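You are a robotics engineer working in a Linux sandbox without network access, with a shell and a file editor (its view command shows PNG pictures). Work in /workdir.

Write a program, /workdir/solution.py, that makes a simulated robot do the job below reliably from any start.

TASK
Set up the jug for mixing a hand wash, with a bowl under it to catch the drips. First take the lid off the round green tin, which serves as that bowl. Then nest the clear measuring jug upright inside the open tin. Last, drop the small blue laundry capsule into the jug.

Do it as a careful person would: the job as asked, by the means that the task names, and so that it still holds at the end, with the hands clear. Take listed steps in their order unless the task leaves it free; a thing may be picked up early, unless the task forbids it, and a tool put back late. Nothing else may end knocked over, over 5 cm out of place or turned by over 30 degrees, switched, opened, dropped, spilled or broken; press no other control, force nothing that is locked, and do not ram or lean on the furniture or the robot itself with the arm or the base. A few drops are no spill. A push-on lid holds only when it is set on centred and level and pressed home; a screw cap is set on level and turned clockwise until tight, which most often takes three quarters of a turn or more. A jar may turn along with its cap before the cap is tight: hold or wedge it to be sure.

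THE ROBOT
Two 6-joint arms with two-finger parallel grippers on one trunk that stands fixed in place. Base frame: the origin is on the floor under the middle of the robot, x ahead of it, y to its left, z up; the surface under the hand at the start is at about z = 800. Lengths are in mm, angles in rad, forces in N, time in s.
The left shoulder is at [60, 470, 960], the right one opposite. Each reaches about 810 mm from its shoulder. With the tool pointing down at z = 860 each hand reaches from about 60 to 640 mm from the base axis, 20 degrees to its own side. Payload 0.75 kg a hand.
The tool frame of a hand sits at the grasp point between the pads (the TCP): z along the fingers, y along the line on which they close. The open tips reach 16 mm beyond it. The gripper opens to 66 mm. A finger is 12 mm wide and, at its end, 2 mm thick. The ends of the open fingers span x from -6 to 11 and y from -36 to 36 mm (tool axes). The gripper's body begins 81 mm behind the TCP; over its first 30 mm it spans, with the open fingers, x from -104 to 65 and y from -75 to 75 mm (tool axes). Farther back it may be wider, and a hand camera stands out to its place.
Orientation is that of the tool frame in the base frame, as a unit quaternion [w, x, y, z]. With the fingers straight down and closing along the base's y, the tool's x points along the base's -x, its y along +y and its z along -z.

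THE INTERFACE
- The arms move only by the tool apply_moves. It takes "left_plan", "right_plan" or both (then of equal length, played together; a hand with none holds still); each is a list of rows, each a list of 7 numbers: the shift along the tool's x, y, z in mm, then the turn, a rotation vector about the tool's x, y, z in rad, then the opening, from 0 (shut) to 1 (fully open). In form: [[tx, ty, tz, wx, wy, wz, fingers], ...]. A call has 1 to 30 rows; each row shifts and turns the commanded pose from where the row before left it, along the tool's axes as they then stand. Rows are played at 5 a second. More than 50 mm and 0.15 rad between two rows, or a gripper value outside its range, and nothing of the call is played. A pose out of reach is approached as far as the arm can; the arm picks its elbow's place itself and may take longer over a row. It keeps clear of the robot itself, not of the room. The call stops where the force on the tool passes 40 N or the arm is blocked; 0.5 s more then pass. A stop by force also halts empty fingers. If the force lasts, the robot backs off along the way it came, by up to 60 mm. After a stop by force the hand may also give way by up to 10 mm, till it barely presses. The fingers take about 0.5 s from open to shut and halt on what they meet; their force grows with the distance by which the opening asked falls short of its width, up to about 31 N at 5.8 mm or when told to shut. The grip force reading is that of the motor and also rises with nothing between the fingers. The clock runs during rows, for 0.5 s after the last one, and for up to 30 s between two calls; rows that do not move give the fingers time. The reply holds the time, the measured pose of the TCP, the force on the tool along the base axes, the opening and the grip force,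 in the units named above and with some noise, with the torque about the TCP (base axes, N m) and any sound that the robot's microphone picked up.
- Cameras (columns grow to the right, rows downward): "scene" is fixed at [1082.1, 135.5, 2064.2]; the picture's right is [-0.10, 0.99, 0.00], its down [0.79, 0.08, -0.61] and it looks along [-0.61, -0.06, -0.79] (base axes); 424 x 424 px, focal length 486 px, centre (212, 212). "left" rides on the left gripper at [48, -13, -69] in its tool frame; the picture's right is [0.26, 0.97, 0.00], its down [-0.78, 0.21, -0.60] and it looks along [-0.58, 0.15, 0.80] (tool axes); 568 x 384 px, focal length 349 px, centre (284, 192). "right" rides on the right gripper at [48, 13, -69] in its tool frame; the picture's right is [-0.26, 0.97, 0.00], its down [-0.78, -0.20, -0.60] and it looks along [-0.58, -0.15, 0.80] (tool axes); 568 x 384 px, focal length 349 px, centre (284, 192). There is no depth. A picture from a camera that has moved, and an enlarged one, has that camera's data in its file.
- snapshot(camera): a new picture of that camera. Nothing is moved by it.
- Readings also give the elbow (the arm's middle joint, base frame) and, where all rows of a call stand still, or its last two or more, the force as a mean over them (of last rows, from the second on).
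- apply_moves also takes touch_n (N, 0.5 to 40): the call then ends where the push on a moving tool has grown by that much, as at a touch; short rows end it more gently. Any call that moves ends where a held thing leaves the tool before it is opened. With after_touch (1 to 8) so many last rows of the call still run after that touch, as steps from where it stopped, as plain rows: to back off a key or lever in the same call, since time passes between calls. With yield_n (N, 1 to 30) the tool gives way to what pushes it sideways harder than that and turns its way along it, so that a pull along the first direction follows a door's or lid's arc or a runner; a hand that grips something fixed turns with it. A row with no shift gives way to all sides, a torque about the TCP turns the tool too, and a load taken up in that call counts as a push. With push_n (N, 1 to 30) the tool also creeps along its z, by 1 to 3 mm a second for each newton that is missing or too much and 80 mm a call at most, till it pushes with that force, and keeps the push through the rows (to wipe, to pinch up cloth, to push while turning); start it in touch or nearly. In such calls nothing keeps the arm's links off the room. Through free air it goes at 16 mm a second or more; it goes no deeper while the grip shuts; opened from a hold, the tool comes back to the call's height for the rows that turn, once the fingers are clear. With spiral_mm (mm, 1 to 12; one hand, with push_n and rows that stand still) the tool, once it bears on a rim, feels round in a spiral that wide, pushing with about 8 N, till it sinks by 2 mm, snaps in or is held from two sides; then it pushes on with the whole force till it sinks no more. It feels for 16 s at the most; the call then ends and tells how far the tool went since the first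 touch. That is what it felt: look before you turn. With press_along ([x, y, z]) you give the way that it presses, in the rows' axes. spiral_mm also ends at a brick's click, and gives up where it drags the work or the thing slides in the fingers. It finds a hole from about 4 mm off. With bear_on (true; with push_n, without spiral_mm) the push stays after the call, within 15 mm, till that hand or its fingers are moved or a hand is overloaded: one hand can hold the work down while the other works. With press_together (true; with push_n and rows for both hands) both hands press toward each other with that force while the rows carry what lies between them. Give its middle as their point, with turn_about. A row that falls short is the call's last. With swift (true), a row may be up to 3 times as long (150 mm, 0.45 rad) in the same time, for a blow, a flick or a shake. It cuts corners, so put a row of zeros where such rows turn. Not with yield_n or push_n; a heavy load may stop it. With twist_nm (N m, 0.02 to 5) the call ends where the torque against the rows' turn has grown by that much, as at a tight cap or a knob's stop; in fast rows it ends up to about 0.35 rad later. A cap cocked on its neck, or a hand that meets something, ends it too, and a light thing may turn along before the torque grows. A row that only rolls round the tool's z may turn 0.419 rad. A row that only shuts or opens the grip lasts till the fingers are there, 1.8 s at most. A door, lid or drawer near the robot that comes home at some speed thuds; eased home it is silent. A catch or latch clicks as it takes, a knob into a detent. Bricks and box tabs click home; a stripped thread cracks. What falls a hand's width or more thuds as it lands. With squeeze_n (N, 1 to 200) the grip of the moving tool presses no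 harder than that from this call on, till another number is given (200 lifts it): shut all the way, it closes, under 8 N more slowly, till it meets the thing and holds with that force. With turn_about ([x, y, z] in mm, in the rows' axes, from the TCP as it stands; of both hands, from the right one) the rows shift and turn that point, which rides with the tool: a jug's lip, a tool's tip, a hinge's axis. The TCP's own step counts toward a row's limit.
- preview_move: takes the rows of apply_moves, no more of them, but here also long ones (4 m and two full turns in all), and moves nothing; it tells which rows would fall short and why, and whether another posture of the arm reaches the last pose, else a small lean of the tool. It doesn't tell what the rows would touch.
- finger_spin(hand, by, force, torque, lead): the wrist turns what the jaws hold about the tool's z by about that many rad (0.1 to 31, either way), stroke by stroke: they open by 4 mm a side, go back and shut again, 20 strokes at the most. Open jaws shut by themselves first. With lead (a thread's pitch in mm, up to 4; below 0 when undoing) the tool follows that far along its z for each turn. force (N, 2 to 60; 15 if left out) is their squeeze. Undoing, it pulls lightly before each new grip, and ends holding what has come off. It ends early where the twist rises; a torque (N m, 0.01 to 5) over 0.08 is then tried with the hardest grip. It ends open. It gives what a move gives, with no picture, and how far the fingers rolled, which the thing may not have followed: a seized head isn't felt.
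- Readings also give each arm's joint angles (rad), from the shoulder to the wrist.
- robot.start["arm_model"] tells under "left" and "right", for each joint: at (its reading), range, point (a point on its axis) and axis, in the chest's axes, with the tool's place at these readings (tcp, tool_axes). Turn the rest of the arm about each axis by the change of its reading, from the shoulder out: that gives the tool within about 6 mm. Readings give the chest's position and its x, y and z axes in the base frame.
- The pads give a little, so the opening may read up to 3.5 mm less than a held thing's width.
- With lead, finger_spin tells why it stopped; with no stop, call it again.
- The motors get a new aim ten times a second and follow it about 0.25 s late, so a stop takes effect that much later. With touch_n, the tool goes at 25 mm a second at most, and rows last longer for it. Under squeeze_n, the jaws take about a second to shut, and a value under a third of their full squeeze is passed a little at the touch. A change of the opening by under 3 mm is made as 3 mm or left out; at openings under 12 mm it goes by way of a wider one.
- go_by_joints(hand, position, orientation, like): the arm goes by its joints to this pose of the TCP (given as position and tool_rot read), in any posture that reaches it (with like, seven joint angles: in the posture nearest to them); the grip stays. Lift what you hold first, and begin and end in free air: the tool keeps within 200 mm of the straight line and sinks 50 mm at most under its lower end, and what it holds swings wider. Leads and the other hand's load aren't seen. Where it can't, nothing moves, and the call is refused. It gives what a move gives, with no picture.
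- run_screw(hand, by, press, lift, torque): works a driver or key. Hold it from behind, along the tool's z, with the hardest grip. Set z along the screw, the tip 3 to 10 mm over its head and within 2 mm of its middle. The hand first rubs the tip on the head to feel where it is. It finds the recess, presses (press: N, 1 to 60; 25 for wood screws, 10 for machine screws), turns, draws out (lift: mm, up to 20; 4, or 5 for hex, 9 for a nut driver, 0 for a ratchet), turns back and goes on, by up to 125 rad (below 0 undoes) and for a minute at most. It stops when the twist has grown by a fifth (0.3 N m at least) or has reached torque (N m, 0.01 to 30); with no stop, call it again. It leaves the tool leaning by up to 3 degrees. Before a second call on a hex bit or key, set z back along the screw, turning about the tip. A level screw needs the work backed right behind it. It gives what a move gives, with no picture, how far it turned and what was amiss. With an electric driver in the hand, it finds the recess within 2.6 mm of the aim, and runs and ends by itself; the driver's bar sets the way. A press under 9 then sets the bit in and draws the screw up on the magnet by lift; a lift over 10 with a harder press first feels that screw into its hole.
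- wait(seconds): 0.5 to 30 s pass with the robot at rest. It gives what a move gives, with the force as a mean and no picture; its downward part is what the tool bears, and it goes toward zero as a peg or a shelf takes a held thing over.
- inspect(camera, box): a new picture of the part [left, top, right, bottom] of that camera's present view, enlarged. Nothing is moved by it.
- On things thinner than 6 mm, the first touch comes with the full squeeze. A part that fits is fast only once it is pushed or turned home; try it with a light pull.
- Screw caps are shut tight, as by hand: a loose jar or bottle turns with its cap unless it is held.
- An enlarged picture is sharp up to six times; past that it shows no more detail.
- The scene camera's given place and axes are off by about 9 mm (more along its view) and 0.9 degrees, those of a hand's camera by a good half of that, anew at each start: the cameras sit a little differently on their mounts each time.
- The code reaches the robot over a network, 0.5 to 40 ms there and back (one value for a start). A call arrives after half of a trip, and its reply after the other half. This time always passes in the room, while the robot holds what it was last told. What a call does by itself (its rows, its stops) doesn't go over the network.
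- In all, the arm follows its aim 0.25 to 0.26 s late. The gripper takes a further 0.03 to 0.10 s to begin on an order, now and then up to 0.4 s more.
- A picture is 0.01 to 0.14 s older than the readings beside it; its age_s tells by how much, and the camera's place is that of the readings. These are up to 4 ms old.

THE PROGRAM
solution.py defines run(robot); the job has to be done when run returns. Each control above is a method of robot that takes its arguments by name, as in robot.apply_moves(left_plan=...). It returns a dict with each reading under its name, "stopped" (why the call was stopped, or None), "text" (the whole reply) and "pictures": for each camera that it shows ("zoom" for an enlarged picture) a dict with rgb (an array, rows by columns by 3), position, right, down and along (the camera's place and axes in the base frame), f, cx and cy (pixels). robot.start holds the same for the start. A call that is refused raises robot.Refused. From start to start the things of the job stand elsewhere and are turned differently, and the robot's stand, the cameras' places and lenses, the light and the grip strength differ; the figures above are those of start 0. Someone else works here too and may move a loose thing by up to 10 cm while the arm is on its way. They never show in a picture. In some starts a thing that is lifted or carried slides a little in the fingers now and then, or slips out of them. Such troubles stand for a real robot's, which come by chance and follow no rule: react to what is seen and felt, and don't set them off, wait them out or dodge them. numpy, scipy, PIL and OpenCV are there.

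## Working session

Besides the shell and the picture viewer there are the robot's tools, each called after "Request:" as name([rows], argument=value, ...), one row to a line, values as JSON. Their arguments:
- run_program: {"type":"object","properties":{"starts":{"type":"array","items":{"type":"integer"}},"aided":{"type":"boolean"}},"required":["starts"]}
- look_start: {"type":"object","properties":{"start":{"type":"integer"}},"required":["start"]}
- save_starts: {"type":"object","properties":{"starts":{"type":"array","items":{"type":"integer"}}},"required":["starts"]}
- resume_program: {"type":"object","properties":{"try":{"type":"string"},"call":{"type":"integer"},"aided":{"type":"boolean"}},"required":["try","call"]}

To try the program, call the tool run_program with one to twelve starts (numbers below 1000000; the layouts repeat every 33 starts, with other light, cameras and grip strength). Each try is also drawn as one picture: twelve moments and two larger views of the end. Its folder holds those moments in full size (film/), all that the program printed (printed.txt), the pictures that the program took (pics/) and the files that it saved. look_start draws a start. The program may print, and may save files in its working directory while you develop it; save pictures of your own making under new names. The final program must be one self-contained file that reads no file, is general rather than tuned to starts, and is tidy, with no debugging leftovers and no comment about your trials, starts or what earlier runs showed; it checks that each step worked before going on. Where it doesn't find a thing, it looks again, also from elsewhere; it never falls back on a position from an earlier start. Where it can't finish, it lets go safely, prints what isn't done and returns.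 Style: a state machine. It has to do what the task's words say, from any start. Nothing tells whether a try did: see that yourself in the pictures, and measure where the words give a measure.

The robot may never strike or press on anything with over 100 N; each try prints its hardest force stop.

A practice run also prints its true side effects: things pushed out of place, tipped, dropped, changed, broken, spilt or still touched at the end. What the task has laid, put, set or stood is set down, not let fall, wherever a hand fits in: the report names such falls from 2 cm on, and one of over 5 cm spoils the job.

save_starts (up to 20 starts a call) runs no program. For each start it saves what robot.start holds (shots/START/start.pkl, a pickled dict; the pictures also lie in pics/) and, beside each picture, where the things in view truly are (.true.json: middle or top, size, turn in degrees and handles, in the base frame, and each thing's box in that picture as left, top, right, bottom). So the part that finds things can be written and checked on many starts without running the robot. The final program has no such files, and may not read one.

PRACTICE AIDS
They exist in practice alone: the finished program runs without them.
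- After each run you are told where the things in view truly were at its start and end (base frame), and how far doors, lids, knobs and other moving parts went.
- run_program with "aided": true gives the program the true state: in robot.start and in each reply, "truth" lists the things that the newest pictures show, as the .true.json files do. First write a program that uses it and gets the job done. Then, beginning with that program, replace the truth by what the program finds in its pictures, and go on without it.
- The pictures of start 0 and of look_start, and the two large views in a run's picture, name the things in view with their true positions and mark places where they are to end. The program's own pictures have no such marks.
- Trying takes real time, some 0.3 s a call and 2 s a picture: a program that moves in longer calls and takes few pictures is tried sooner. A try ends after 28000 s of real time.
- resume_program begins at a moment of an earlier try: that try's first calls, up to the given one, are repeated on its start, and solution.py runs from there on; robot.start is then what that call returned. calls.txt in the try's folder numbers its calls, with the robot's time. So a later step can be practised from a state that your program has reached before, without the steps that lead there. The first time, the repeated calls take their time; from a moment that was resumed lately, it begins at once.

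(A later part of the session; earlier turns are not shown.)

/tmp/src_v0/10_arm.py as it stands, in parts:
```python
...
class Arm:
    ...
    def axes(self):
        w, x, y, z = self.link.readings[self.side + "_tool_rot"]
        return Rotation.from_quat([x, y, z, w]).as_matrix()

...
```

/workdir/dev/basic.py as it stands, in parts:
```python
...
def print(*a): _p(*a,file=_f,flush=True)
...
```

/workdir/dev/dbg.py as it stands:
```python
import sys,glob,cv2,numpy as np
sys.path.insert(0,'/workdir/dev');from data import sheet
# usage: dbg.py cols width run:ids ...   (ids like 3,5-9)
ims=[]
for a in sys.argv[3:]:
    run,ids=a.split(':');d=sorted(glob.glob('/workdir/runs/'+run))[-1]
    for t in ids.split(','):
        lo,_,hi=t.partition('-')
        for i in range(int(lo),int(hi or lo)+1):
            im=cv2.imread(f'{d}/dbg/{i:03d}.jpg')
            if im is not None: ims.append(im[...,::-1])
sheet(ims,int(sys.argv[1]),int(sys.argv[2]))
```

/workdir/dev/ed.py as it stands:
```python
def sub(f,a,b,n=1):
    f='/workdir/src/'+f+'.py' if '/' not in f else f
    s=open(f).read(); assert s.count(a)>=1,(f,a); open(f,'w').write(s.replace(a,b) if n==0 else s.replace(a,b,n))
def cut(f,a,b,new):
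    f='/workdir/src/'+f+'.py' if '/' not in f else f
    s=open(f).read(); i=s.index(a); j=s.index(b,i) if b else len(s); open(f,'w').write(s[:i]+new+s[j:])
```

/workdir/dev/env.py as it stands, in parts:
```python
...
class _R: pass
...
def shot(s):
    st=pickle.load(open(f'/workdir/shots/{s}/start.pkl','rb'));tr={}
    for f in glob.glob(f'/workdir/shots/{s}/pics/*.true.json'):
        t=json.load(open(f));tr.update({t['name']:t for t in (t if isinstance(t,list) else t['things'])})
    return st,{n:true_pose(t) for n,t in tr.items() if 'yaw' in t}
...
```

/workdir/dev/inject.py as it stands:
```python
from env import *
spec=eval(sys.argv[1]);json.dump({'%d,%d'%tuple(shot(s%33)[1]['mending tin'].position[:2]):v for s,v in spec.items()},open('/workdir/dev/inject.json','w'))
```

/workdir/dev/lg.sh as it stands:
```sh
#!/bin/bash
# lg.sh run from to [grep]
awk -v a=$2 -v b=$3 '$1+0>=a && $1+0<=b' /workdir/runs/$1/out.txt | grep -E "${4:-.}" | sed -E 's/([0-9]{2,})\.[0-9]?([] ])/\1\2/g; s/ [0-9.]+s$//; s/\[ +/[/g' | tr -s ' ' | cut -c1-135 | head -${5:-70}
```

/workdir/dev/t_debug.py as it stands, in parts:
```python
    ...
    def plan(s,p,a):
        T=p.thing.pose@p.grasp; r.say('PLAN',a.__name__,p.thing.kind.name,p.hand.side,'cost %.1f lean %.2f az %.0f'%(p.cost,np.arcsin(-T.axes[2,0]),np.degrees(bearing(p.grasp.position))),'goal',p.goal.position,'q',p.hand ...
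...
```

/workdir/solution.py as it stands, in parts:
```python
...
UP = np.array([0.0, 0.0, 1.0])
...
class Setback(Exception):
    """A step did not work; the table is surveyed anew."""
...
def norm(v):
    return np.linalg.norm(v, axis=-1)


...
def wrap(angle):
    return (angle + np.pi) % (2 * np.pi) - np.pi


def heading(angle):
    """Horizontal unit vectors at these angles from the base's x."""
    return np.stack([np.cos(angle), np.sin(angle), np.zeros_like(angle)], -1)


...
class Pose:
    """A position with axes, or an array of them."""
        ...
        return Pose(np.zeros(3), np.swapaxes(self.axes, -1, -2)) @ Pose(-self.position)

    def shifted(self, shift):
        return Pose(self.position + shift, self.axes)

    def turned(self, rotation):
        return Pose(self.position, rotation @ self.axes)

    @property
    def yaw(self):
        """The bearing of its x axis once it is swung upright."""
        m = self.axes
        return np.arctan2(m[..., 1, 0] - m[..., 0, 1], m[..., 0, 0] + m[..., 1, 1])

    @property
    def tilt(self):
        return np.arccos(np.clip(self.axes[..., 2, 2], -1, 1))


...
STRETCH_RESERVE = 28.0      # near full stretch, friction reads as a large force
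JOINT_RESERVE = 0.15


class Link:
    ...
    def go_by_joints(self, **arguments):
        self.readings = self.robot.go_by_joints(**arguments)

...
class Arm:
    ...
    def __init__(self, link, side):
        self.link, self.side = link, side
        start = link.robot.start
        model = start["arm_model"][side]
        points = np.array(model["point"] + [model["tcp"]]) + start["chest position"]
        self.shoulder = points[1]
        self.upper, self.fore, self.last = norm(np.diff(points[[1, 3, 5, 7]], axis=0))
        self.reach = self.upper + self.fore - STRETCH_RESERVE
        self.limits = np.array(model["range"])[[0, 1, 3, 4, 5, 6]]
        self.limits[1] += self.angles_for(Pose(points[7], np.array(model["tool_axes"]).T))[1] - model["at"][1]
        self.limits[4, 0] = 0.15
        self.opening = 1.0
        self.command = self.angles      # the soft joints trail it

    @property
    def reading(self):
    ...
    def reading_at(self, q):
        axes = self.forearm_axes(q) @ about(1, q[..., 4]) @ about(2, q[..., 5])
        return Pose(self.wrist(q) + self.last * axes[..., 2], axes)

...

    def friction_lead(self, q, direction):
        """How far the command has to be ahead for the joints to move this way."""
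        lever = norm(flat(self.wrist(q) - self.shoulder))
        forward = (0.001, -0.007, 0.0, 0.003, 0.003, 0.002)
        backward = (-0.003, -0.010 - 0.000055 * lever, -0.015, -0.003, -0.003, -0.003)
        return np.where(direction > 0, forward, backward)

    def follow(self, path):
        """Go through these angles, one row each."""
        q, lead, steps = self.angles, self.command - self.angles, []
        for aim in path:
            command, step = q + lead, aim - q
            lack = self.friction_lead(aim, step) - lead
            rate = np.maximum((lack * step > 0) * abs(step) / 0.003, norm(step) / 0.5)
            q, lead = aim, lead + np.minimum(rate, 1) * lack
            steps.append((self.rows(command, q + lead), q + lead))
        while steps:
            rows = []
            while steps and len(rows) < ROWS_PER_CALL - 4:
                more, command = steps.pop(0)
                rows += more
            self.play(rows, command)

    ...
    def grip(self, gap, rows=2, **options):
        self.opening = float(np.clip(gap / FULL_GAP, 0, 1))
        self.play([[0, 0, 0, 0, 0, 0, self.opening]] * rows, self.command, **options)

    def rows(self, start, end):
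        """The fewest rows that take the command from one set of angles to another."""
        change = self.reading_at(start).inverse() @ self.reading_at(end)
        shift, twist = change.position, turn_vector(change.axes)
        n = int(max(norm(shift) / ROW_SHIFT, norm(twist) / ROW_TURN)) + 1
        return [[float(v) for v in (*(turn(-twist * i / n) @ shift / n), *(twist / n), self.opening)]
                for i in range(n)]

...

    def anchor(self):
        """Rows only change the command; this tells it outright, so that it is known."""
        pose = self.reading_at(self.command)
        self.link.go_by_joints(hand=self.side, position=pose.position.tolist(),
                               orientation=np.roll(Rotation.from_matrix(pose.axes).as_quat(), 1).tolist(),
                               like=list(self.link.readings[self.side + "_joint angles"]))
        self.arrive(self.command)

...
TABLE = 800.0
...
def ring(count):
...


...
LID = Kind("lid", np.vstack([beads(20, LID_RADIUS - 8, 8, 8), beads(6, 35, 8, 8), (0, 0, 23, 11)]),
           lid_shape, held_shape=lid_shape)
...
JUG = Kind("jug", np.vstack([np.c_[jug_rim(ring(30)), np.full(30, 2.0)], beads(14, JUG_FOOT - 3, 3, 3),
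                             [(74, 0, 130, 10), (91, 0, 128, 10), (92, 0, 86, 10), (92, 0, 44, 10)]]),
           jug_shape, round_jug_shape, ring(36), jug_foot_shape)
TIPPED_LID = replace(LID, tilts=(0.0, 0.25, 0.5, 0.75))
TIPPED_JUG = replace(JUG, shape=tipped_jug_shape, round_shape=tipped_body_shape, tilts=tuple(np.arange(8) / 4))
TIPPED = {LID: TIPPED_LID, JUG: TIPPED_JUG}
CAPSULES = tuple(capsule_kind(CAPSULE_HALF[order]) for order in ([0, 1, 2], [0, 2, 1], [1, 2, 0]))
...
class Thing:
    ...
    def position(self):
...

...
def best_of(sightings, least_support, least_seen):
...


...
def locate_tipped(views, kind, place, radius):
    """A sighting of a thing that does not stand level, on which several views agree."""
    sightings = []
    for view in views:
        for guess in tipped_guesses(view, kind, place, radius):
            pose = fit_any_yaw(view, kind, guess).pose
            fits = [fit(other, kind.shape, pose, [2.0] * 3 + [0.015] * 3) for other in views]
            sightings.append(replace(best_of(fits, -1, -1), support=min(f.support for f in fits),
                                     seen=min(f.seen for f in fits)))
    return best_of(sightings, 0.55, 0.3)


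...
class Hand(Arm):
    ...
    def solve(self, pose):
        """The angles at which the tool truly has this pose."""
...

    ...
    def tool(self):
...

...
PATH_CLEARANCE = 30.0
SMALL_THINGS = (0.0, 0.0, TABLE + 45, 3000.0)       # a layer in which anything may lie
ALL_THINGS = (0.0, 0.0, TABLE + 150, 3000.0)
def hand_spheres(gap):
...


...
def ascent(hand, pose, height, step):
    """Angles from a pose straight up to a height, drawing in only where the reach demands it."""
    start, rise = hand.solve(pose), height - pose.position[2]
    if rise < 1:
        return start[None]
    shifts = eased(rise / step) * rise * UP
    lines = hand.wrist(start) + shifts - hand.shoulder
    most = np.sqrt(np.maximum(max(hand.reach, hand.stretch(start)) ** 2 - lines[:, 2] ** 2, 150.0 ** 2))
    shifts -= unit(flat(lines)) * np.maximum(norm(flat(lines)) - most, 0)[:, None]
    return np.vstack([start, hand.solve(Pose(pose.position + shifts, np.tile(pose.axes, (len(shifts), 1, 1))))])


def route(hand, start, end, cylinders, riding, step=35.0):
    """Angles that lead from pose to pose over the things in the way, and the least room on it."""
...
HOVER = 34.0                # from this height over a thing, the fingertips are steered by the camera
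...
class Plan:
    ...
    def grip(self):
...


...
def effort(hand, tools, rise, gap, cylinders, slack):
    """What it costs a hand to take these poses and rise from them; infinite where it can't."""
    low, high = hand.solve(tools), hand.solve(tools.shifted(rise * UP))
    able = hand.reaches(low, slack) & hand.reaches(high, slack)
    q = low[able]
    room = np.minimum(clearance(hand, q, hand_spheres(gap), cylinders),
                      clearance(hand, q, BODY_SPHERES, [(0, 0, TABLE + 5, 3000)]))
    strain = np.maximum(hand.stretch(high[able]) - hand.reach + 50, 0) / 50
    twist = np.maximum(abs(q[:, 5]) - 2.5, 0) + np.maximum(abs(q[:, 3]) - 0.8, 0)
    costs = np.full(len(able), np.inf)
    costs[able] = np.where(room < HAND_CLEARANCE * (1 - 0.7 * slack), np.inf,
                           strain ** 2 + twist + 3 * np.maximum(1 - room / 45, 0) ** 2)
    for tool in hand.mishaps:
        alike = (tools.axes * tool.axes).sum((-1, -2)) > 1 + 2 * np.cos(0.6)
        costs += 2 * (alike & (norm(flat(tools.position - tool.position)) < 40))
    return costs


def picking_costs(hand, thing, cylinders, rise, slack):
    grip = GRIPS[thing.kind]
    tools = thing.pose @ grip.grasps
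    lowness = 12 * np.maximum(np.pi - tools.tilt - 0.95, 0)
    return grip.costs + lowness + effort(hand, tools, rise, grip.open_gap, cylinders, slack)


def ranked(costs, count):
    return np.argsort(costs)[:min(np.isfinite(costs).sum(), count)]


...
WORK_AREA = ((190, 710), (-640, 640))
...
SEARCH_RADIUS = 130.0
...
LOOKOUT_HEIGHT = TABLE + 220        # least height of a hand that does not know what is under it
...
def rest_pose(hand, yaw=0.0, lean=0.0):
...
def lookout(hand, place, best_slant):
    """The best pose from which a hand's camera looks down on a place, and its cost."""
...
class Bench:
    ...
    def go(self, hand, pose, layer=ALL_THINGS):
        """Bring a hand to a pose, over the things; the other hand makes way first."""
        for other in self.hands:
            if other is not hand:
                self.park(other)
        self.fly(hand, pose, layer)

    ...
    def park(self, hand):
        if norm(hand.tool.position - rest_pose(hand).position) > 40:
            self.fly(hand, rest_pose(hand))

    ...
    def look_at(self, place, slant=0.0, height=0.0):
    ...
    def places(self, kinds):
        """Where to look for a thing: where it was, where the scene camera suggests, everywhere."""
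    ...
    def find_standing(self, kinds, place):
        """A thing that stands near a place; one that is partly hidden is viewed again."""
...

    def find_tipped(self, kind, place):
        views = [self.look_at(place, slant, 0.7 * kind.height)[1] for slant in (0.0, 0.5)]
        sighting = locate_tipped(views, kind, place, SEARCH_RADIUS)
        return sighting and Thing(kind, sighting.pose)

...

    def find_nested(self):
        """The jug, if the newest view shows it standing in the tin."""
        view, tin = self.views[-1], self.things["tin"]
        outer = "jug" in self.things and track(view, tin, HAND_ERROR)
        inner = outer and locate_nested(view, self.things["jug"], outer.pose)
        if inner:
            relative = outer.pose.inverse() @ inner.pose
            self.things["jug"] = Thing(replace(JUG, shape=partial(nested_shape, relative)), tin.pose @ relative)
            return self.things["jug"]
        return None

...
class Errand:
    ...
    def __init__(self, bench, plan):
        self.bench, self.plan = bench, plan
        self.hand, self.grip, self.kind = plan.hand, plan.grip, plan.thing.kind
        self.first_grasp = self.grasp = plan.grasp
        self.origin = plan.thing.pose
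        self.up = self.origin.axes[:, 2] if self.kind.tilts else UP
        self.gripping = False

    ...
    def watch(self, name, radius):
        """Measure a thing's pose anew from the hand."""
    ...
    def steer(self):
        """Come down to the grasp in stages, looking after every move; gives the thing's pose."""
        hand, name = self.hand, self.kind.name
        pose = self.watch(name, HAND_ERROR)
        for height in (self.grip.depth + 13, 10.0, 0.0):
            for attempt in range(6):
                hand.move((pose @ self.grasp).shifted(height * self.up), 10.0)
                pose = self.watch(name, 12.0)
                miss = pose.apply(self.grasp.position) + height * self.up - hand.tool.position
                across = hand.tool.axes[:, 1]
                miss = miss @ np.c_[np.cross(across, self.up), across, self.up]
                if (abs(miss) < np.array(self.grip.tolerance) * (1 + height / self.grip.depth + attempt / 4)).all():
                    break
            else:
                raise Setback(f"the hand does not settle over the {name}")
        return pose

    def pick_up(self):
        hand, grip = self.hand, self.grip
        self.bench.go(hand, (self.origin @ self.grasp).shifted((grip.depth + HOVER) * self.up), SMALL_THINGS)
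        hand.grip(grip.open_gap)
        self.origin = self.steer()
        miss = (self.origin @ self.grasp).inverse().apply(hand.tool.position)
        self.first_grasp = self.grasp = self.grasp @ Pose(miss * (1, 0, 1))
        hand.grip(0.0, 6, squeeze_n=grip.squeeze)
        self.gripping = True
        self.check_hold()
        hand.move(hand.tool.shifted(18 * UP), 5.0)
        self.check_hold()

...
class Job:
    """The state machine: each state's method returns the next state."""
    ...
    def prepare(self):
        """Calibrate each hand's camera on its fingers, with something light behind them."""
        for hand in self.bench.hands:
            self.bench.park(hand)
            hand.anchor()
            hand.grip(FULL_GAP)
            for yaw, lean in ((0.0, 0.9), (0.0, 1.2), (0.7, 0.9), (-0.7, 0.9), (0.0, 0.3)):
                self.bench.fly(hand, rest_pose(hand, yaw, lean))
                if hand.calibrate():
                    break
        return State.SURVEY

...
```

```bash
cd /workdir && cat > /tmp/x.py <<'E'
from ed import *
# arm
sub('10_arm','JOINT_RESERVE = 0.15\n','JOINT_RESERVE = 0.15\nMOST_LEAD = 0.08            # of a joint\'s command over its reading\n')
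sub('10_arm','''        self.command = self.angles      # the soft joints trail it
''','''        self.command = self.angles      # the soft joints trail it
        self.adrift = True              # while the command is known only roughly
''')
sub('10_arm','''    def friction_lead(''','''    def within_limits(self, path):
        """A path's angles, each held back where its joint ends."""
        return np.clip(np.unwrap(path, axis=0), *(self.limits + (0.05, -0.05)).T)

    def friction_lead(''')
cut('10_arm','        q, lead, steps = self.angles','        while steps:\n','''        q, command, steps = self.angles, self.command, []
        lead = np.clip(wrap(command - q), -MOST_LEAD, MOST_LEAD)
        for aim in path:
            step = aim - q
            lack = self.friction_lead(aim, step) - lead
            rate = np.maximum((lack * step > 0) * abs(step) / 0.003, norm(step) / 0.5)
            lead = lead + np.minimum(rate, 1) * lack
            steps.append((self.rows(command, aim + lead), aim + lead))
            q, command = aim, aim + lead
''')
cut('10_arm','    def anchor(self):',None,'''    def anchor(self, command):
        """Rows only change the command; this tells it outright, so that it is known."""
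        pose = self.reading_at(command)
        self.link.go_by_joints(hand=self.side, position=pose.position.tolist(),
                               orientation=np.roll(Rotation.from_matrix(pose.axes).as_quat(), 1).tolist(),
                               like=list(self.link.robot.start[self.side + "_joint angles"]))
        self.adrift = False
        self.arrive(command)

    def arrive(self, command):
        stopped, short = self.link.readings["stopped"], "out of reach" in self.link.readings["text"]
        self.command = self.angles if stopped or short else command
        if stopped:
            raise Setback(f"the {self.side} arm stopped: {stopped}")
        if short and not self.adrift:
            self.adrift = True
            raise Setback(f"the {self.side} arm fell short of its path")
''')
# paths
sub('45_paths','''    return np.vstack([start, hand.solve(Pose(pose.position + shifts, np.tile(pose.axes, (len(shifts), 1, 1))))])''',
'''    path = hand.solve(Pose(pose.position + shifts, np.tile(pose.axes, (len(shifts), 1, 1))))
    return hand.within_limits(np.vstack([start, path]))''')
sub('45_paths','''SMALL_THINGS =''','''
# Upright cylinders (x, y, top, radius) that are so wide that they stand for level layers.
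TABLE_TOP = (0.0, 0.0, TABLE + 5, 3000.0)
ROBOT_STAND = (-9840.0, 0.0, TABLE + 40, 10000.0)
SMALL_THINGS =''')
# things
sub('37_things','''    @property
    def cylinders(self):''','''    @property
    def up(self):
        """The direction in which its top points."""
        return self.pose.axes[:, 2] if self.kind.tilts else UP

    @property
    def cylinders(self):''')
sub('37_things','    return best_of(sightings, 0.55, 0.3)','    return best_of(sightings, 0.52, 0.65)')
# plans
sub('50_plans','[(0, 0, TABLE + 5, 3000)]','[TABLE_TOP, ROBOT_STAND]')
cut('50_plans','    lowness = ','\n\ndef ranked','''    costs = grip.costs + effort(hand, tools, rise, grip.open_gap, cylinders, slack)
    if thing.kind.tilts:
        hovering = tools.shifted((grip.depth + HOVER) * thing.up)
        flatness = np.maximum(np.pi - tools.tilt - 0.95, 0)
        costs += 12 * flatness + effort(hand, hovering, 0.0, grip.open_gap, cylinders, slack)
    return costs
''')
# bench
sub('60_bench','            if other is not hand:\n','            if other is not hand or other.adrift:\n')
sub('60_bench','''        if norm(hand.tool.position - rest_pose(hand).position) > 40:''','''        if hand.adrift:
            hand.follow(ascent(hand, hand.tool, LOOKOUT_HEIGHT + 40, 20.0))
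            hand.anchor(hand.solve(rest_pose(hand)))
        elif norm(hand.tool.position - rest_pose(hand).position) > 40:''')
cut('60_bench','    def find_tipped(self','    def find_nested','''    def find_tipped(self, kind):
        """A thing that lies or leans near where it was last seen."""
        last, sightings = self.things[kind.name].position, []
        for place in (last, *(last + 1.25 * SEARCH_RADIUS * heading(ring(6)))):
            place = np.maximum(place, (self.front, -np.inf, -np.inf))
            views = [self.look_at(place, slant, 0.7 * kind.height)[1] for slant in (0.0, 0.5)]
            sightings += filter(None, [locate_tipped(views, kind, place, SEARCH_RADIUS)])
            if best_of(sightings, 0.68, 0.7):
                break
        best = best_of(sightings, 0.0, 0.0)
        return best and Thing(kind, best.pose)

    def find(self, *kinds):
        """Find a thing that may look like any of these kinds, or has been upset since it was last seen."""
        name = kinds[0].name
        thing = next(filter(None, (self.find_standing(kinds, place) for place in self.places(kinds))), None)
        if thing is None and name in TIPPED and name in self.things:
            thing = self.find_tipped(TIPPED[name])
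        if thing is None:
            raise Setback(f"the {name} is nowhere to be seen")
        self.things[name] = thing
        return thing

''')
sub('37_things','TIPPED = {LID: TIPPED_LID, JUG: TIPPED_JUG}','TIPPED = {kind.name: kind for kind in (TIPPED_LID, TIPPED_JUG)}')
sub('60_bench','np.maximum(place, (self.front, -np.inf, -np.inf))','np.r_[np.clip(place[:2], *np.transpose(WORK_AREA)), TABLE]')
# errand
sub('70_errand','''        self.up = self.origin.axes[:, 2] if self.kind.tilts else UP
''','')
sub('70_errand','        hand, name = self.hand, self.kind.name\n','        hand, name, up = self.hand, self.kind.name, self.plan.thing.up\n')
sub('70_errand','''        self.bench.go(hand, (self.origin @ self.grasp).shifted((grip.depth + HOVER) * self.up), SMALL_THINGS)''',
'''        hovering = (self.origin @ self.grasp).shifted((grip.depth + HOVER) * self.plan.thing.up)
        self.bench.go(hand, hovering, SMALL_THINGS)''')
sub('70_errand','self.up','up',0)
sub('70_errand','self.watch(name, 12.0)','self.watch(name, 30.0 if self.kind.tilts else 12.0)')
sub('80_job','            hand.anchor()\n','')
E
cd dev && python3 - < /tmp/x.py && python3 inject.py "{173:['jug',65,0],178:['jug',80,0],182:['jug',95,0],197:['jug',100,0],166:['jug',70,0],169:['jug',90,0],170:['jug',42,0],171:['jug',105,0],172:['jug',30,0],174:['jug',85,0],175:['jug',150,0],176:['lid',70,0]}" && cd .. && cat src/*.py dev/t_debug.py dev/t_inject.py > solution.py && python3 -c "exec(open('solution.py').read())" && cat > dev/t_route.py <<'E'
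"""do routes between lookouts stay inside the joint limits?"""
from env import *
import env
rng=np.random.default_rng(0);st,P=shot(0);r=env._R();r.start=st;b=Job(r).bench;bad=0;worst=0;low=1e9;nolook=0
for i in range(400):
    h=b.hands[i%2];h.offsets=rng.normal(0,1,3)*(.035,.02,.05);ps=[]
    for k in range(2):
        pl=np.array([rng.uniform(190,710),rng.uniform(-640,640),TABLE+rng.choice([0,100])]);sl=rng.choice([0,.5,.85])
        p,c=lookout(h,pl,sl);ps.append(p if np.isfinite(c) else rest_pose(h));nolook+=not np.isfinite(min(lookout(g,pl,sl)[1] for g in b.hands))
    J=Thing(JUG,Pose(np.array([rng.uniform(250,500),rng.uniform(-400,400),TABLE+95])))
    q,room=route(h,*ps,np.vstack([J.cylinders,ALL_THINGS]),hand_spheres(66))
    bad+=not((q>h.limits[:,0])&(q<h.limits[:,1])).all();worst=max(worst,abs(np.diff(q,axis=0)).max(initial=0));low=min(low,q[:,2].min())
print(bad,worst,low,nolook)
E
cd dev && python3 t_route.py
```

```text
0 0.3517997554638237 0.5859731062912671 0
```

Request:
run_program(starts=[173,178,182,197,166,169,170,171,172,174,175,176], aided=true)

```text
start 173: the program ran to its end; ended at 530 s after 262 calls; force stops 0; side effects: none; picture: runs/023_start173/film.png
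truly, at the start (base frame, mm): mending tin middle [370.0, -299.0, 830.0], turned -90.0 degrees; measuring jug middle [352.0, -126.0, 872.0], turned -1.0 degrees; laundry capsule middle [499.0, -115.0, 809.0], turned -87.0 degrees; lid middle [370.0, -299.0, 863.0], turned -90.0 degrees; chevron reflector middle [554.0, -430.0, 800.0], its own corners [[527.0, -392.0, 800.0], [527.0, -468.0, 800.0], [590.0, -430.0, 800.0], [590.0, -430.0, 800.0]], 100% lying open; reflector strip middle [570.0, 460.0, 800.0], its own corners [[563.0, 531.0, 800.0], [553.0, 391.0, 800.0], [578.0, 389.0, 800.0], [588.0, 529.0, 800.0]], 100% lying open
truly, at the end (base frame, mm): mending tin middle [370.0, -299.0, 830.0], turned -90.0 degrees; measuring jug middle [379.0, -316.0, 876.0], turned -75.0 degrees; laundry capsule middle [380.0, -298.0, 829.0], turned -111.0 degrees; lid middle [414.0, -500.0, 817.0], turned -89.0 degrees; pressing cloth middle [463.0, 699.0, 801.0], its own corners [[296.0, 816.0, 801.0], [300.0, 592.0, 801.0], [620.0, 591.0, 801.0], [616.0, 815.0, 801.0]], 100% lying open; chevron reflector middle [554.0, -430.0, 800.0], its own corners [[527.0, -392.0, 800.0], [527.0, -468.0, 800.0], [590.0, -430.0, 800.0], [590.0, -430.0, 800.0]], 100% lying open
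truly, parts that move: dial turns from 0 (shut) to 355 (open) degrees: 0 at the start, 0 to 0 on the way, 0 at the end
NEST_JUG: the jug is no longer where it was
NEST_JUG: injected drop

start 178: the program ran to its end; ended at 544 s after 243 calls; force stops 0; side effects: none; picture: runs/023_start178/film.png
truly, at the start (base frame, mm): mending tin middle [370.0, -276.0, 830.0], turned -90.0 degrees; measuring jug middle [326.0, 0.0, 872.0], turned 8.0 degrees; laundry capsule middle [525.0, -136.0, 809.0], turned -3.0 degrees; lid middle [370.0, -276.0, 863.0], turned -90.0 degrees; chevron reflector middle [554.0, -330.0, 800.0], its own corners [[527.0, -292.0, 800.0], [527.0, -368.0, 800.0], [590.0, -330.0, 800.0], [590.0, -330.0, 800.0]], 100% lying open
truly, at the end (base frame, mm): mending tin middle [370.0, -277.0, 830.0], turned -90.0 degrees; measuring jug middle [367.0, -262.0, 876.0], turned 108.0 degrees; laundry capsule middle [390.0, -278.0, 817.0], turned 29.0 degrees; lid middle [458.0, -451.0, 817.0], turned -85.0 degrees; lint roller middle [310.0, -700.0, 826.0], turned -78.0 degrees; ruler middle [410.0, -700.0, 801.0], turned -94.0 degrees; pencil middle [470.0, -680.0, 804.0], turned -81.0 degrees; dial middle [570.0, -640.0, 848.0], turned to 0.0 degrees (shut 0.0, open 355.0)
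truly, parts that move: dial turns from 0 (shut) to 355 (open) degrees: 0 at the start, 0 to 0 on the way, 0 at the end
NEST_JUG: injected drop

start 182: the program ran to its end; ended at 719 s after 304 calls; force stops 0; side effects: none; picture: runs/023_start182/film.png
truly, at the start (base frame, mm): mending tin middle [370.0, -325.0, 830.0], turned -90.0 degrees; measuring jug middle [322.0, 6.0, 872.0], turned 120.0 degrees; laundry capsule middle [538.0, -150.0, 809.0], turned 76.0 degrees; lid middle [370.0, -325.0, 863.0], turned -90.0 degrees; chevron reflector middle [554.0, -430.0, 800.0], its own corners [[527.0, -392.0, 800.0], [527.0, -468.0, 800.0], [590.0, -430.0, 800.0], [590.0, -430.0, 800.0]], 100% lying open; reflector strip middle [570.0, 460.0, 800.0], its own corners [[563.0, 531.0, 800.0], [553.0, 391.0, 800.0], [578.0, 389.0, 800.0], [588.0, 529.0, 800.0]], 100% lying open
truly, at the end (base frame, mm): mending tin middle [369.0, -325.0, 830.0], turned -90.0 degrees; measuring jug middle [368.0, -305.0, 876.0], turned 94.0 degrees; laundry capsule middle [385.0, -336.0, 817.0], turned 39.0 degrees; lid middle [425.0, -520.0, 817.0], turned -88.0 degrees; pressing cloth middle [463.0, 699.0, 801.0], its own corners [[296.0, 816.0, 801.0], [300.0, 592.0, 801.0], [620.0, 591.0, 801.0], [616.0, 815.0, 801.0]], 100% lying open
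truly, parts that move: dial turns from 0 (shut) to 355 (open) degrees: 0 at the start, 0 to 0 on the way, 0 at the end
NEST_JUG: injected drop
RELAY: the jug is no longer where it was

start 197: the program ran to its end; ended at 581 s after 272 calls; force stops 0; side effects: none; picture: runs/023_start197/film.png
truly, at the start (base frame, mm): mending tin middle [320.0, -303.0, 830.0], turned -90.0 degrees; measuring jug middle [283.0, -59.0, 872.0], turned -96.0 degrees; laundry capsule middle [485.0, -107.0, 809.0], turned 30.0 degrees; lid middle [320.0, -303.0, 863.0], turned -90.0 degrees; chevron reflector middle [504.0, -430.0, 800.0], its own corners [[477.0, -392.0, 800.0], [477.0, -468.0, 800.0], [540.0, -430.0, 800.0], [540.0, -430.0, 800.0]], 100% lying open; reflector strip middle [520.0, 460.0, 800.0], its own corners [[513.0, 531.0, 800.0], [503.0, 391.0, 800.0], [528.0, 389.0, 800.0], [538.0, 529.0, 800.0]], 100% lying open; pressing cloth middle [413.0, 699.0, 801.0], its own corners [[246.0, 816.0, 801.0], [250.0, 592.0, 801.0], [570.0, 591.0, 801.0], [566.0, 815.0, 801.0]], 100% lying open
truly, at the end (base frame, mm): mending tin middle [320.0, -305.0, 830.0], turned -90.0 degrees; measuring jug middle [338.0, -303.0, 876.0], turned -3.0 degrees; laundry capsule middle [340.0, -297.0, 817.0], turned -171.0 degrees; lid middle [344.0, -505.0, 817.0], turned -94.0 degrees; chevron reflector middle [504.0, -430.0, 800.0], its own corners [[477.0, -392.0, 800.0], [477.0, -468.0, 800.0], [540.0, -430.0, 800.0], [540.0, -430.0, 800.0]], 100% lying open; pressing cloth middle [413.0, 699.0, 801.0], its own corners [[246.0, 816.0, 801.0], [250.0, 592.0, 801.0], [570.0, 591.0, 801.0], [566.0, 815.0, 801.0]], 100% lying open; reflector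 strip middle [520.0, 460.0, 800.0], its own corners [[513.0, 531.0, 800.0], [503.0, 391.0, 800.0], [528.0, 389.0, 800.0], [538.0, 529.0, 800.0]], 100% lying open
truly, parts that move: dial turns from 0 (shut) to 355 (open) degrees: 0 at the start, 0 to 0 on the way, 0 at the end
NEST_JUG: injected drop
NEST_JUG: the jug is no longer where it was

start 166: the program ran to its end; ended at 1366 s after 559 calls; force stops 0; side effects: none; picture: runs/023_start166/film.png
truly, at the start (base frame, mm): mending tin middle [448.0, -130.0, 830.0], turned -90.0 degrees; measuring jug middle [305.0, 120.0, 872.0], turned -154.0 degrees; laundry capsule middle [458.0, -9.0, 809.0], turned 27.0 degrees; lid middle [448.0, -130.0, 863.0], turned -90.0 degrees
truly, at the end (base frame, mm): mending tin middle [464.0, -120.0, 830.0], turned -92.0 degrees; measuring jug middle [479.0, -130.0, 876.0], turned -32.0 degrees; laundry capsule middle [468.0, -130.0, 817.0], turned 123.0 degrees; lid middle [373.0, -309.0, 817.0], turned -85.0 degrees; dial middle [520.0, -690.0, 848.0], turned to 0.0 degrees (shut 0.0, open 355.0); lint roller middle [260.0, -750.0, 826.0], turned -78.0 degrees; pencil middle [420.0, -730.0, 804.0], turned -81.0 degrees; ruler middle [360.0, -750.0, 801.0], turned -94.0 degrees; chevron reflector middle [504.0, -380.0, 800.0], its own corners [[477.0, -342.0, 800.0], [477.0, -418.0, 800.0], [540.0, -380.0, 800.0], [540.0, -380.0, 800.0]], 100% lying open; kitchen timer middle [520.0, -690.0, 817.0], turned -102.0 degrees
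truly, parts that move: dial turns from 0 (shut) to 355 (open) degrees: 0 at the start, 0 to 0 on the way, 0 at the end
NEST_JUG: injected drop
RELAY: the left arm stopped: stopped in row 14 (left hand): the held thing left the tool; the commanded pose is now the measured one
RELAY: the jug is no longer where it was
RELAY: the jug is no longer where it was

start 169: the program ran to its end; ended at 555 s after 268 calls; force stops 0; side effects: none; picture: runs/023_start169/film.png
truly, at the start (base frame, mm): mending tin middle [320.0, -86.0, 830.0], turned -90.0 degrees; measuring jug middle [301.0, 182.0, 872.0], turned 85.0 degrees; laundry capsule middle [432.0, 130.0, 809.0], turned -162.0 degrees; lid middle [320.0, -86.0, 863.0], turned -90.0 degrees; thread spool middle [420.0, 314.0, 821.0], turned -90.0 degrees
truly, at the end (base frame, mm): mending tin middle [320.0, -86.0, 830.0], turned -90.0 degrees; measuring jug middle [320.0, -67.0, 876.0], turned 93.0 degrees; laundry capsule middle [333.0, -76.0, 826.0], turned 99.0 degrees; thread spool middle [420.0, 314.0, 821.0], turned -90.0 degrees; lid middle [369.0, -279.0, 817.0], turned -96.0 degrees; dial middle [520.0, -690.0, 848.0], turned to 0.0 degrees (shut 0.0, open 355.0); chevron reflector middle [504.0, -380.0, 800.0], its own corners [[477.0, -342.0, 800.0], [477.0, -418.0, 800.0], [540.0, -380.0, 800.0], [540.0, -380.0, 800.0]], 100% lying open; lint roller middle [260.0, -750.0, 826.0], turned -78.0 degrees; pencil middle [420.0, -730.0, 804.0], turned -81.0 degrees; ruler middle [360.0, -750.0, 801.0], turned -94.0 degrees
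truly, parts that move: dial turns from 0 (shut) to 355 (open) degrees: 0 at the start, 0 to 0 on the way, 0 at the end
NEST_JUG: injected drop

start 170: the program ran to its end; ended at 558 s after 262 calls; force stops 0; side effects: none; picture: runs/023_start170/film.png
truly, at the start (base frame, mm): mending tin middle [370.0, 41.0, 830.0], turned -90.0 degrees; measuring jug middle [313.0, 424.0, 872.0], turned -177.0 degrees; laundry capsule middle [440.0, 161.0, 809.0], turned 46.0 degrees; thread spool middle [470.0, 441.0, 821.0], turned -90.0 degrees; lid middle [370.0, 41.0, 863.0], turned -90.0 degrees; lint roller middle [310.0, -700.0, 826.0], turned -78.0 degrees; ruler middle [410.0, -700.0, 801.0], turned -94.0 degrees; pencil middle [470.0, -680.0, 804.0], turned -81.0 degrees; dial middle [570.0, -640.0, 848.0], turned to 0.0 degrees (shut 0.0, open 355.0)
truly, at the end (base frame, mm): mending tin middle [372.0, 38.0, 830.0], turned -90.0 degrees; measuring jug middle [368.0, 20.0, 876.0], turned -105.0 degrees; laundry capsule middle [363.0, 46.0, 817.0], turned 84.0 degrees; thread spool middle [470.0, 441.0, 821.0], turned -90.0 degrees; lint roller middle [310.0, -700.0, 826.0], turned -78.0 degrees; ruler middle [410.0, -700.0, 801.0], turned -94.0 degrees; pencil middle [470.0, -680.0, 804.0], turned -81.0 degrees; dial middle [570.0, -640.0, 848.0], turned to 0.0 degrees (shut 0.0, open 355.0)
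truly, parts that move: dial turns from 0 (shut) to 355 (open) degrees: 0 at the start, 0 to 0 on the way, 0 at the end
NEST_JUG: the jug is no longer where it was
NEST_JUG: injected drop

start 171: the program ran to its end; ended at 537 s after 245 calls; force stops 0; side effects: none; picture: runs/023_start171/film.png
truly, at the start (base frame, mm): mending tin middle [320.0, -167.0, 830.0], turned -90.0 degrees; measuring jug middle [264.0, 116.0, 872.0], turned 122.0 degrees; laundry capsule middle [437.0, 10.0, 809.0], turned -23.0 degrees; lid middle [320.0, -167.0, 863.0], turned -90.0 degrees; thread spool middle [420.0, 233.0, 821.0], turned -90.0 degrees
truly, at the end (base frame, mm): mending tin middle [321.0, -166.0, 830.0], turned -90.0 degrees; measuring jug middle [331.0, -178.0, 876.0], turned -48.0 degrees; laundry capsule middle [347.0, -162.0, 829.0], turned 129.0 degrees; lid middle [321.0, -362.0, 817.0], turned -83.0 degrees; dial middle [520.0, -690.0, 848.0], turned to 0.0 degrees (shut 0.0, open 355.0); chevron reflector middle [504.0, -380.0, 800.0], its own corners [[477.0, -342.0, 800.0], [477.0, -418.0, 800.0], [540.0, -380.0, 800.0], [540.0, -380.0, 800.0]], 100% lying open; lint roller middle [260.0, -750.0, 826.0], turned -78.0 degrees; pencil middle [420.0, -730.0, 804.0], turned -81.0 degrees; ruler middle [360.0, -750.0, 801.0], turned -94.0 degrees; thread spool middle [426.0, 241.0, 821.0], turned -81.0 degrees
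truly, parts that move: dial turns from 0 (shut) to 355 (open) degrees: 0 at the start, 0 to 0 on the way, 0 at the end
NEST_JUG: injected drop

start 172: the program ran to its end; ended at 555 s after 257 calls; force stops 0; side effects: none; picture: runs/023_start172/film.png
truly, at the start (base frame, mm): mending tin middle [320.0, -9.0, 830.0], turned -90.0 degrees; measuring jug middle [391.0, 250.0, 872.0], turned -167.0 degrees; laundry capsule middle [437.0, -31.0, 809.0], turned 49.0 degrees; lid middle [320.0, -9.0, 863.0], turned -90.0 degrees; thread spool middle [420.0, 391.0, 821.0], turned -90.0 degrees
truly, at the end (base frame, mm): mending tin middle [324.0, -3.0, 830.0], turned -81.0 degrees; measuring jug middle [308.0, -6.0, 876.0], turned -170.0 degrees; laundry capsule middle [309.0, 3.0, 817.0], turned -74.0 degrees; thread spool middle [420.0, 391.0, 821.0], turned -90.0 degrees; reflector strip middle [520.0, 510.0, 800.0], its own corners [[513.0, 581.0, 800.0], [503.0, 441.0, 800.0], [527.0, 439.0, 800.0], [537.0, 579.0, 800.0]], 100% lying open; dial middle [520.0, -690.0, 848.0], turned to 0.0 degrees (shut 0.0, open 355.0); chevron reflector middle [504.0, -380.0, 800.0], its own corners [[477.0, -342.0, 800.0], [477.0, -418.0, 800.0], [540.0, -380.0, 800.0], [540.0, -380.0, 800.0]], 100% lying open; lint roller middle [260.0, -750.0, 826.0], turned -78.0 degrees; pencil middle [420.0, -730.0, 804.0], turned -81.0 degrees; ruler middle [360.0, -750.0, 801.0], turned -94.0 degrees; lid middle [332.0, -206.0, 817.0], turned -87.0 degrees
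truly, parts that move: dial turns from 0 (shut) to 355 (open) degrees: 0 at the start, 0 to 0 on the way, 0 at the end
NEST_JUG: the jug is no longer where it was
NEST_JUG: injected drop

start 174: the program ran to its end; ended at 576 s after 264 calls; force stops 0; side effects: none; picture: runs/023_start174/film.png
truly, at the start (base frame, mm): mending tin middle [370.0, 13.0, 830.0], turned -90.0 degrees; measuring jug middle [441.0, 264.0, 872.0], turned 120.0 degrees; laundry capsule middle [492.0, -10.0, 809.0], turned 72.0 degrees; lid middle [370.0, 13.0, 863.0], turned -90.0 degrees; thread spool middle [470.0, 413.0, 821.0], turned -90.0 degrees; chevron reflector middle [554.0, -380.0, 800.0], its own corners [[527.0, -342.0, 800.0], [527.0, -418.0, 800.0], [590.0, -380.0, 800.0], [590.0, -380.0, 800.0]], 100% lying open
truly, at the end (base frame, mm): mending tin middle [371.0, 12.0, 830.0], turned -89.0 degrees; measuring jug middle [368.0, 31.0, 876.0], turned 104.0 degrees; laundry capsule middle [359.0, 13.0, 829.0], turned -22.0 degrees; thread spool middle [470.0, 413.0, 821.0], turned -90.0 degrees; lint roller middle [310.0, -750.0, 826.0], turned -78.0 degrees; ruler middle [410.0, -750.0, 801.0], turned -94.0 degrees
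truly, parts that move: dial turns from 0 (shut) to 355 (open) degrees: 0 at the start, 0 to 0 on the way, 0 at the end
RELAY: the right arm stopped: stopped in row 6 (right hand): the held thing left the tool; the commanded pose is now the measured one
NEST_JUG: injected drop

start 175: the program ran to its end; ended at 1267 s after 378 calls; force stops 0; side effects: measuring jug tipped; picture: runs/023_start175/film.png
truly, at the start (base frame, mm): mending tin middle [320.0, -187.0, 830.0], turned -90.0 degrees; measuring jug middle [359.0, 63.0, 872.0], turned -154.0 degrees; laundry capsule middle [465.0, -173.0, 809.0], turned 138.0 degrees; lid middle [320.0, -187.0, 863.0], turned -90.0 degrees; thread spool middle [420.0, 213.0, 821.0], turned -90.0 degrees; chevron reflector middle [504.0, -380.0, 800.0], its own corners [[477.0, -342.0, 800.0], [477.0, -418.0, 800.0], [540.0, -380.0, 800.0], [540.0, -380.0, 800.0]], 100% lying open
truly, at the end (base frame, mm): mending tin middle [320.0, -187.0, 830.0], turned -90.0 degrees; measuring jug middle [499.0, 121.0, 849.0], turned 106.0 degrees; laundry capsule middle [465.0, -173.0, 809.0], turned 138.0 degrees; lid middle [329.0, -386.0, 817.0], turned -85.0 degrees; dial middle [520.0, -690.0, 848.0], turned to 0.0 degrees (shut 0.0, open 355.0); chevron reflector middle [504.0, -380.0, 800.0], its own corners [[477.0, -342.0, 800.0], [477.0, -418.0, 800.0], [540.0, -380.0, 800.0], [540.0, -380.0, 800.0]], 100% lying open; lint roller middle [260.0, -750.0, 826.0], turned -78.0 degrees; pencil middle [420.0, -730.0, 804.0], turned -81.0 degrees; ruler middle [360.0, -750.0, 801.0], turned -94.0 degrees
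truly, parts that move: dial turns from 0 (shut) to 355 (open) degrees: 0 at the start, 0 to 0 on the way, 0 at the end
NEST_JUG: injected drop
SURVEY: the jug is nowhere to be seen
SURVEY: the jug is nowhere to be seen
SURVEY: the jug is nowhere to be seen
SURVEY: the jug is nowhere to be seen
Not done: nest the jug in the tin.
Not done: drop the capsule into the jug.

start 176: the program ran to its end; ended at 388 s after 196 calls; force stops 0; side effects: none; picture: runs/023_start176/film.png
truly, at the start (base frame, mm): mending tin middle [370.0, 35.0, 830.0], turned -90.0 degrees; measuring jug middle [303.0, 412.0, 872.0], turned 73.0 degrees; laundry capsule middle [379.0, 162.0, 809.0], turned 166.0 degrees; thread spool middle [470.0, 435.0, 821.0], turned -90.0 degrees; lid middle [370.0, 35.0, 863.0], turned -90.0 degrees; lint roller middle [310.0, -700.0, 826.0], turned -78.0 degrees; ruler middle [410.0, -700.0, 801.0], turned -94.0 degrees; pencil middle [470.0, -680.0, 804.0], turned -81.0 degrees; dial middle [570.0, -640.0, 848.0], turned to 0.0 degrees (shut 0.0, open 355.0)
truly, at the end (base frame, mm): mending tin middle [370.0, 35.0, 830.0], turned -90.0 degrees; measuring jug middle [386.0, 28.0, 876.0], turned -19.0 degrees; laundry capsule middle [374.0, 41.0, 817.0], turned -48.0 degrees; lint roller middle [310.0, -700.0, 826.0], turned -78.0 degrees; ruler middle [410.0, -700.0, 801.0], turned -94.0 degrees; pencil middle [470.0, -680.0, 804.0], turned -81.0 degrees; dial middle [570.0, -640.0, 848.0], turned to 0.0 degrees (shut 0.0, open 355.0)
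truly, parts that move: dial turns from 0 (shut) to 355 (open) degrees: 0 at the start, 0 to 0 on the way, 0 at the end; linen spray bottle trigger turns from 0 (shut) to 20 (open) degrees: -0 at the start, -0 to -0 on the way, -0 at the end
OPEN_TIN: injected drop
```

```bash
cd /workdir; cat src/*.py > bak/v3.py; for s in 175 166; do echo == $s; dev/lg.sh 023_start$s 0 999 'locate_tipped|PRINT|PLAN put_aside jug|track jug1 NO' 16 | sed -E 's/locate_tipped/T/; s/ yaw -?[0-9]+//; s/ q \[.*//; s/stopped in row.*: the/../' | cut -c1-100 | head -$([ $s = 175 ] && echo 9 || echo 16); done; echo; cat runs/023*/out.txt | grep 'locate_tipped.* ok' | awk '{printf "%s ",$6}'; echo; python3 dev/dbg.py 3 420 "023_start175:$(grep locate_tipped runs/023_start175/out.txt | head -3 | sed -E 's/.*#([0-9]+).*/\1/' | paste -sd,)" "023_start166:$(grep 'track jug1 NO' runs/023_start166/out.txt | sed -E 's/.*#([0-9]+).*/\1/' | paste -sd,)" "023_start182:$(grep 'track jug1 NO' runs/023_start182/out.txt | sed -E 's/.*#([0-9]+).*/\1/' | paste -sd,)"
```

```text
== 175
79 PRINT NEST_JUG: injected drop
131 #49 T jug1 NO 0.35/0.68 [480 136 835] tilt 39 err [-36 -14 50]
136 #50 T jug1 NO 0.54/0.45 [574 134 827] tilt 89 err [2.3 4.4 -26]
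140 #51 T jug1 NO 0.38/0.64 [472 87 828 ] tilt 19 err [-37 0.5 43]
144 #52 T jug1 NO 0.36/0.83 [224 -110 843] tilt 50 err [-255 -188 50]
149 #53 T jug1 NO 0.35/0.69 [265 -205 852] tilt 80 err [-163 -305 10]
153 #54 T jug1 NO 0.47/1.00 [301 -185 772] tilt 12 err [-183 -312 -5. ]
157 #55 T jug1 NO 0.57/0.41 [563 -113 853] tilt 74 err [73 -302 31]
157 PRINT SURVEY: the jug is nowhere to be seen
== 166
83 PRINT NEST_JUG: injected drop
135 #49 T jug1 NO 0.49/0.79 [482 -171 797] tilt 27 err [185 -207 8.3]
139 #50 T jug1 NO 0.53/0.42 [569 -79 824] tilt 31 err [303 -198 32]
143 #51 T jug1 NO 0.41/0.69 [302 48 847] tilt 5.8 err [42 -32 71]
148 #52 T jug1 ok 0.86/0.68 [320 9.4 850] tilt 86 err [1.3 -7.4 0.8]
153 #53 T jug1 NO 0.51/0.71 [469 -155 796] tilt 38 err [165 -233 13]
157 #54 T jug1 NO 0.38/0.73 [475 -131 809] tilt 35 err [181 -247 14]
161 #55 T jug1 NO 0.43/0.61 [426 -167 806] tilt 19 err [180 -214 23]
165 PLAN put_aside jug left cost 9.2 lean 0.57 az 62 goal [320 10 800]
178 PRINT RELAY: the left arm stopped: .. held thing left the tool; the commanded pose is now the me
233 #83 T jug1 NO 0.33/0.81 [453 79 852] tilt 99 err [196 151 -18]
238 #84 T jug1 NO 0.30/0.70 [445 142 887] tilt 105 err [191 218 7.1]
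242 #85 T jug1 NO 0.30/0.72 [427 128 853] tilt 70 err [168 341 16]
246 #86 T jug1 NO 0.45/0.80 [251 93 855] tilt 68 err [-21 171 45]
251 #87 T jug1 ok 0.77/0.73 [199 -119 848] tilt 84 err [-0.3 -8.4 1.1]
256 PLAN put_aside jug right cost 9.5 lean 0.19 az -136 goal [320 50 800]

0.86/0.68 0.77/0.73 0.88/0.87 0.62/0.80 0.72/0.78 0.68/0.71 0.74/0.92 0.59/0.74 0.73/0.85 0.72/0.85 0.81/0.86 0.74/0.76 0.88/1.00 0.75/0.68 0.84/0.93 0.83/0.95 0.82/0.84 0.87/0.91 
```

View /workdir/v/a.png

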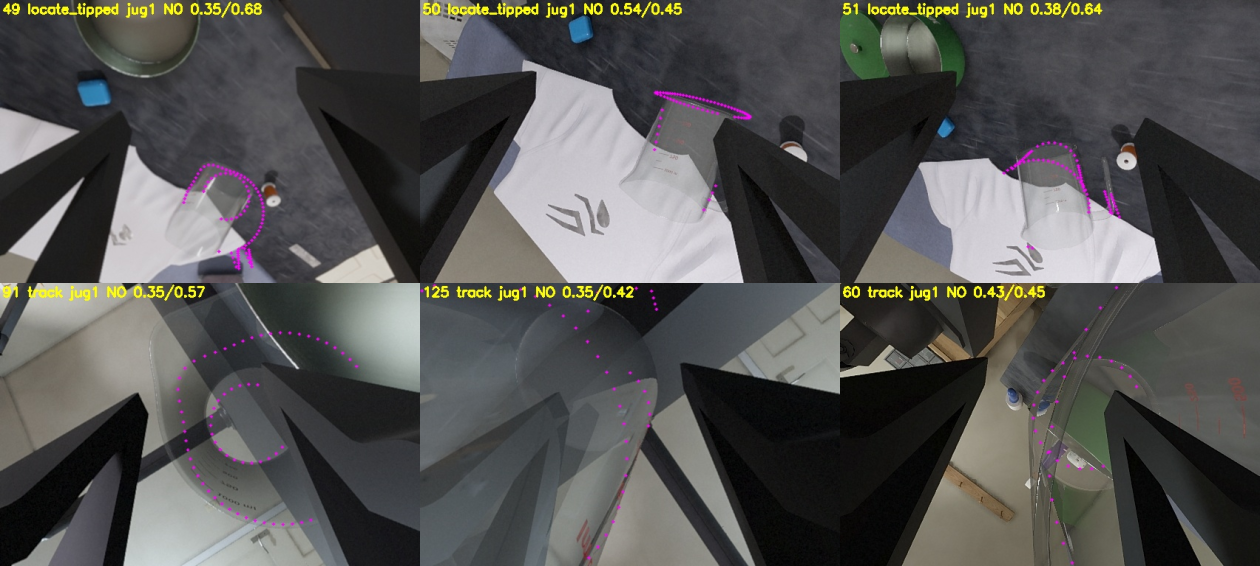

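```bash
cd /workdir && awk 'length>110{print FILENAME":"FNR": "length": "$0}' src/*.py | cut -c5- | awk -F': ' '$2>116' ; cat src/*.py > /tmp/s.py; python3 - <<'E'
import ast,re,collections
s=open('/tmp/s.py').read();t=ast.parse(s);c=collections.Counter(re.findall(r'\w+',s))
names=set()
for n in ast.walk(t):
    if isinstance(n,(ast.FunctionDef,ast.ClassDef)): names.add(n.name)
    if isinstance(n,ast.Name) and isinstance(n.ctx,ast.Store): names.add(n.id)
    if isinstance(n,ast.Attribute) and isinstance(n.ctx,ast.Store): names.add(n.attr)
    if isinstance(n,ast.alias): names.add(n.asname or n.name)
print([n for n in names if c[n]<2])
for f in ast.walk(t):
    if isinstance(f,ast.FunctionDef):
        st={n.id for n in ast.walk(f) if isinstance(n,ast.Name) and isinstance(n.ctx,ast.Store)}|{a.arg for a in f.args.args}
        ld={n.id for n in ast.walk(f) if isinstance(n,ast.Name) and isinstance(n.ctx,ast.Load)}
        if st-ld-{'_','self'}: print(f.name,st-ld)
E
```

```text
35_shapes.py:119: 119:     return replace(curve, weight=curve.weight * norm(np.cross(curve.tangents, unit(eye[..., None, :] - curve.points))))
60_bench.py:119: 122:         return sighting and Thing(kind, Pose(flat(sighting.pose.position) + (TABLE + kind.foot) * UP, sighting.pose.axes))
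60_bench.py:164: 119:             shown = view.sees(pixels) & (CELLS[..., 0] > self.front) & (unit(view.pose.position - CELLS)[..., 2] > 0.6)
60_bench.py:189: 121:                 usable &= (room > 25) & (norm(flat(CELLS - other.position)) > other.kind.radius + thing.kind.foot_radius)
70_errand.py:144: 119:         self.hand.follow(ascent(self.hand, self.hand.tool, self.hand.tool.position[2] + self.grip.depth + HOVER, 10.0))
['on_level', 'recover', 'withdraw', 'relay', 'nest_jug', '__getitem__', 'prepare', '__matmul__', 'drop_capsule', 'LID_HEIGHT', 'open_tin']
jug_foot_shape {'eye'}
jug_top_shape {'eye'}
```

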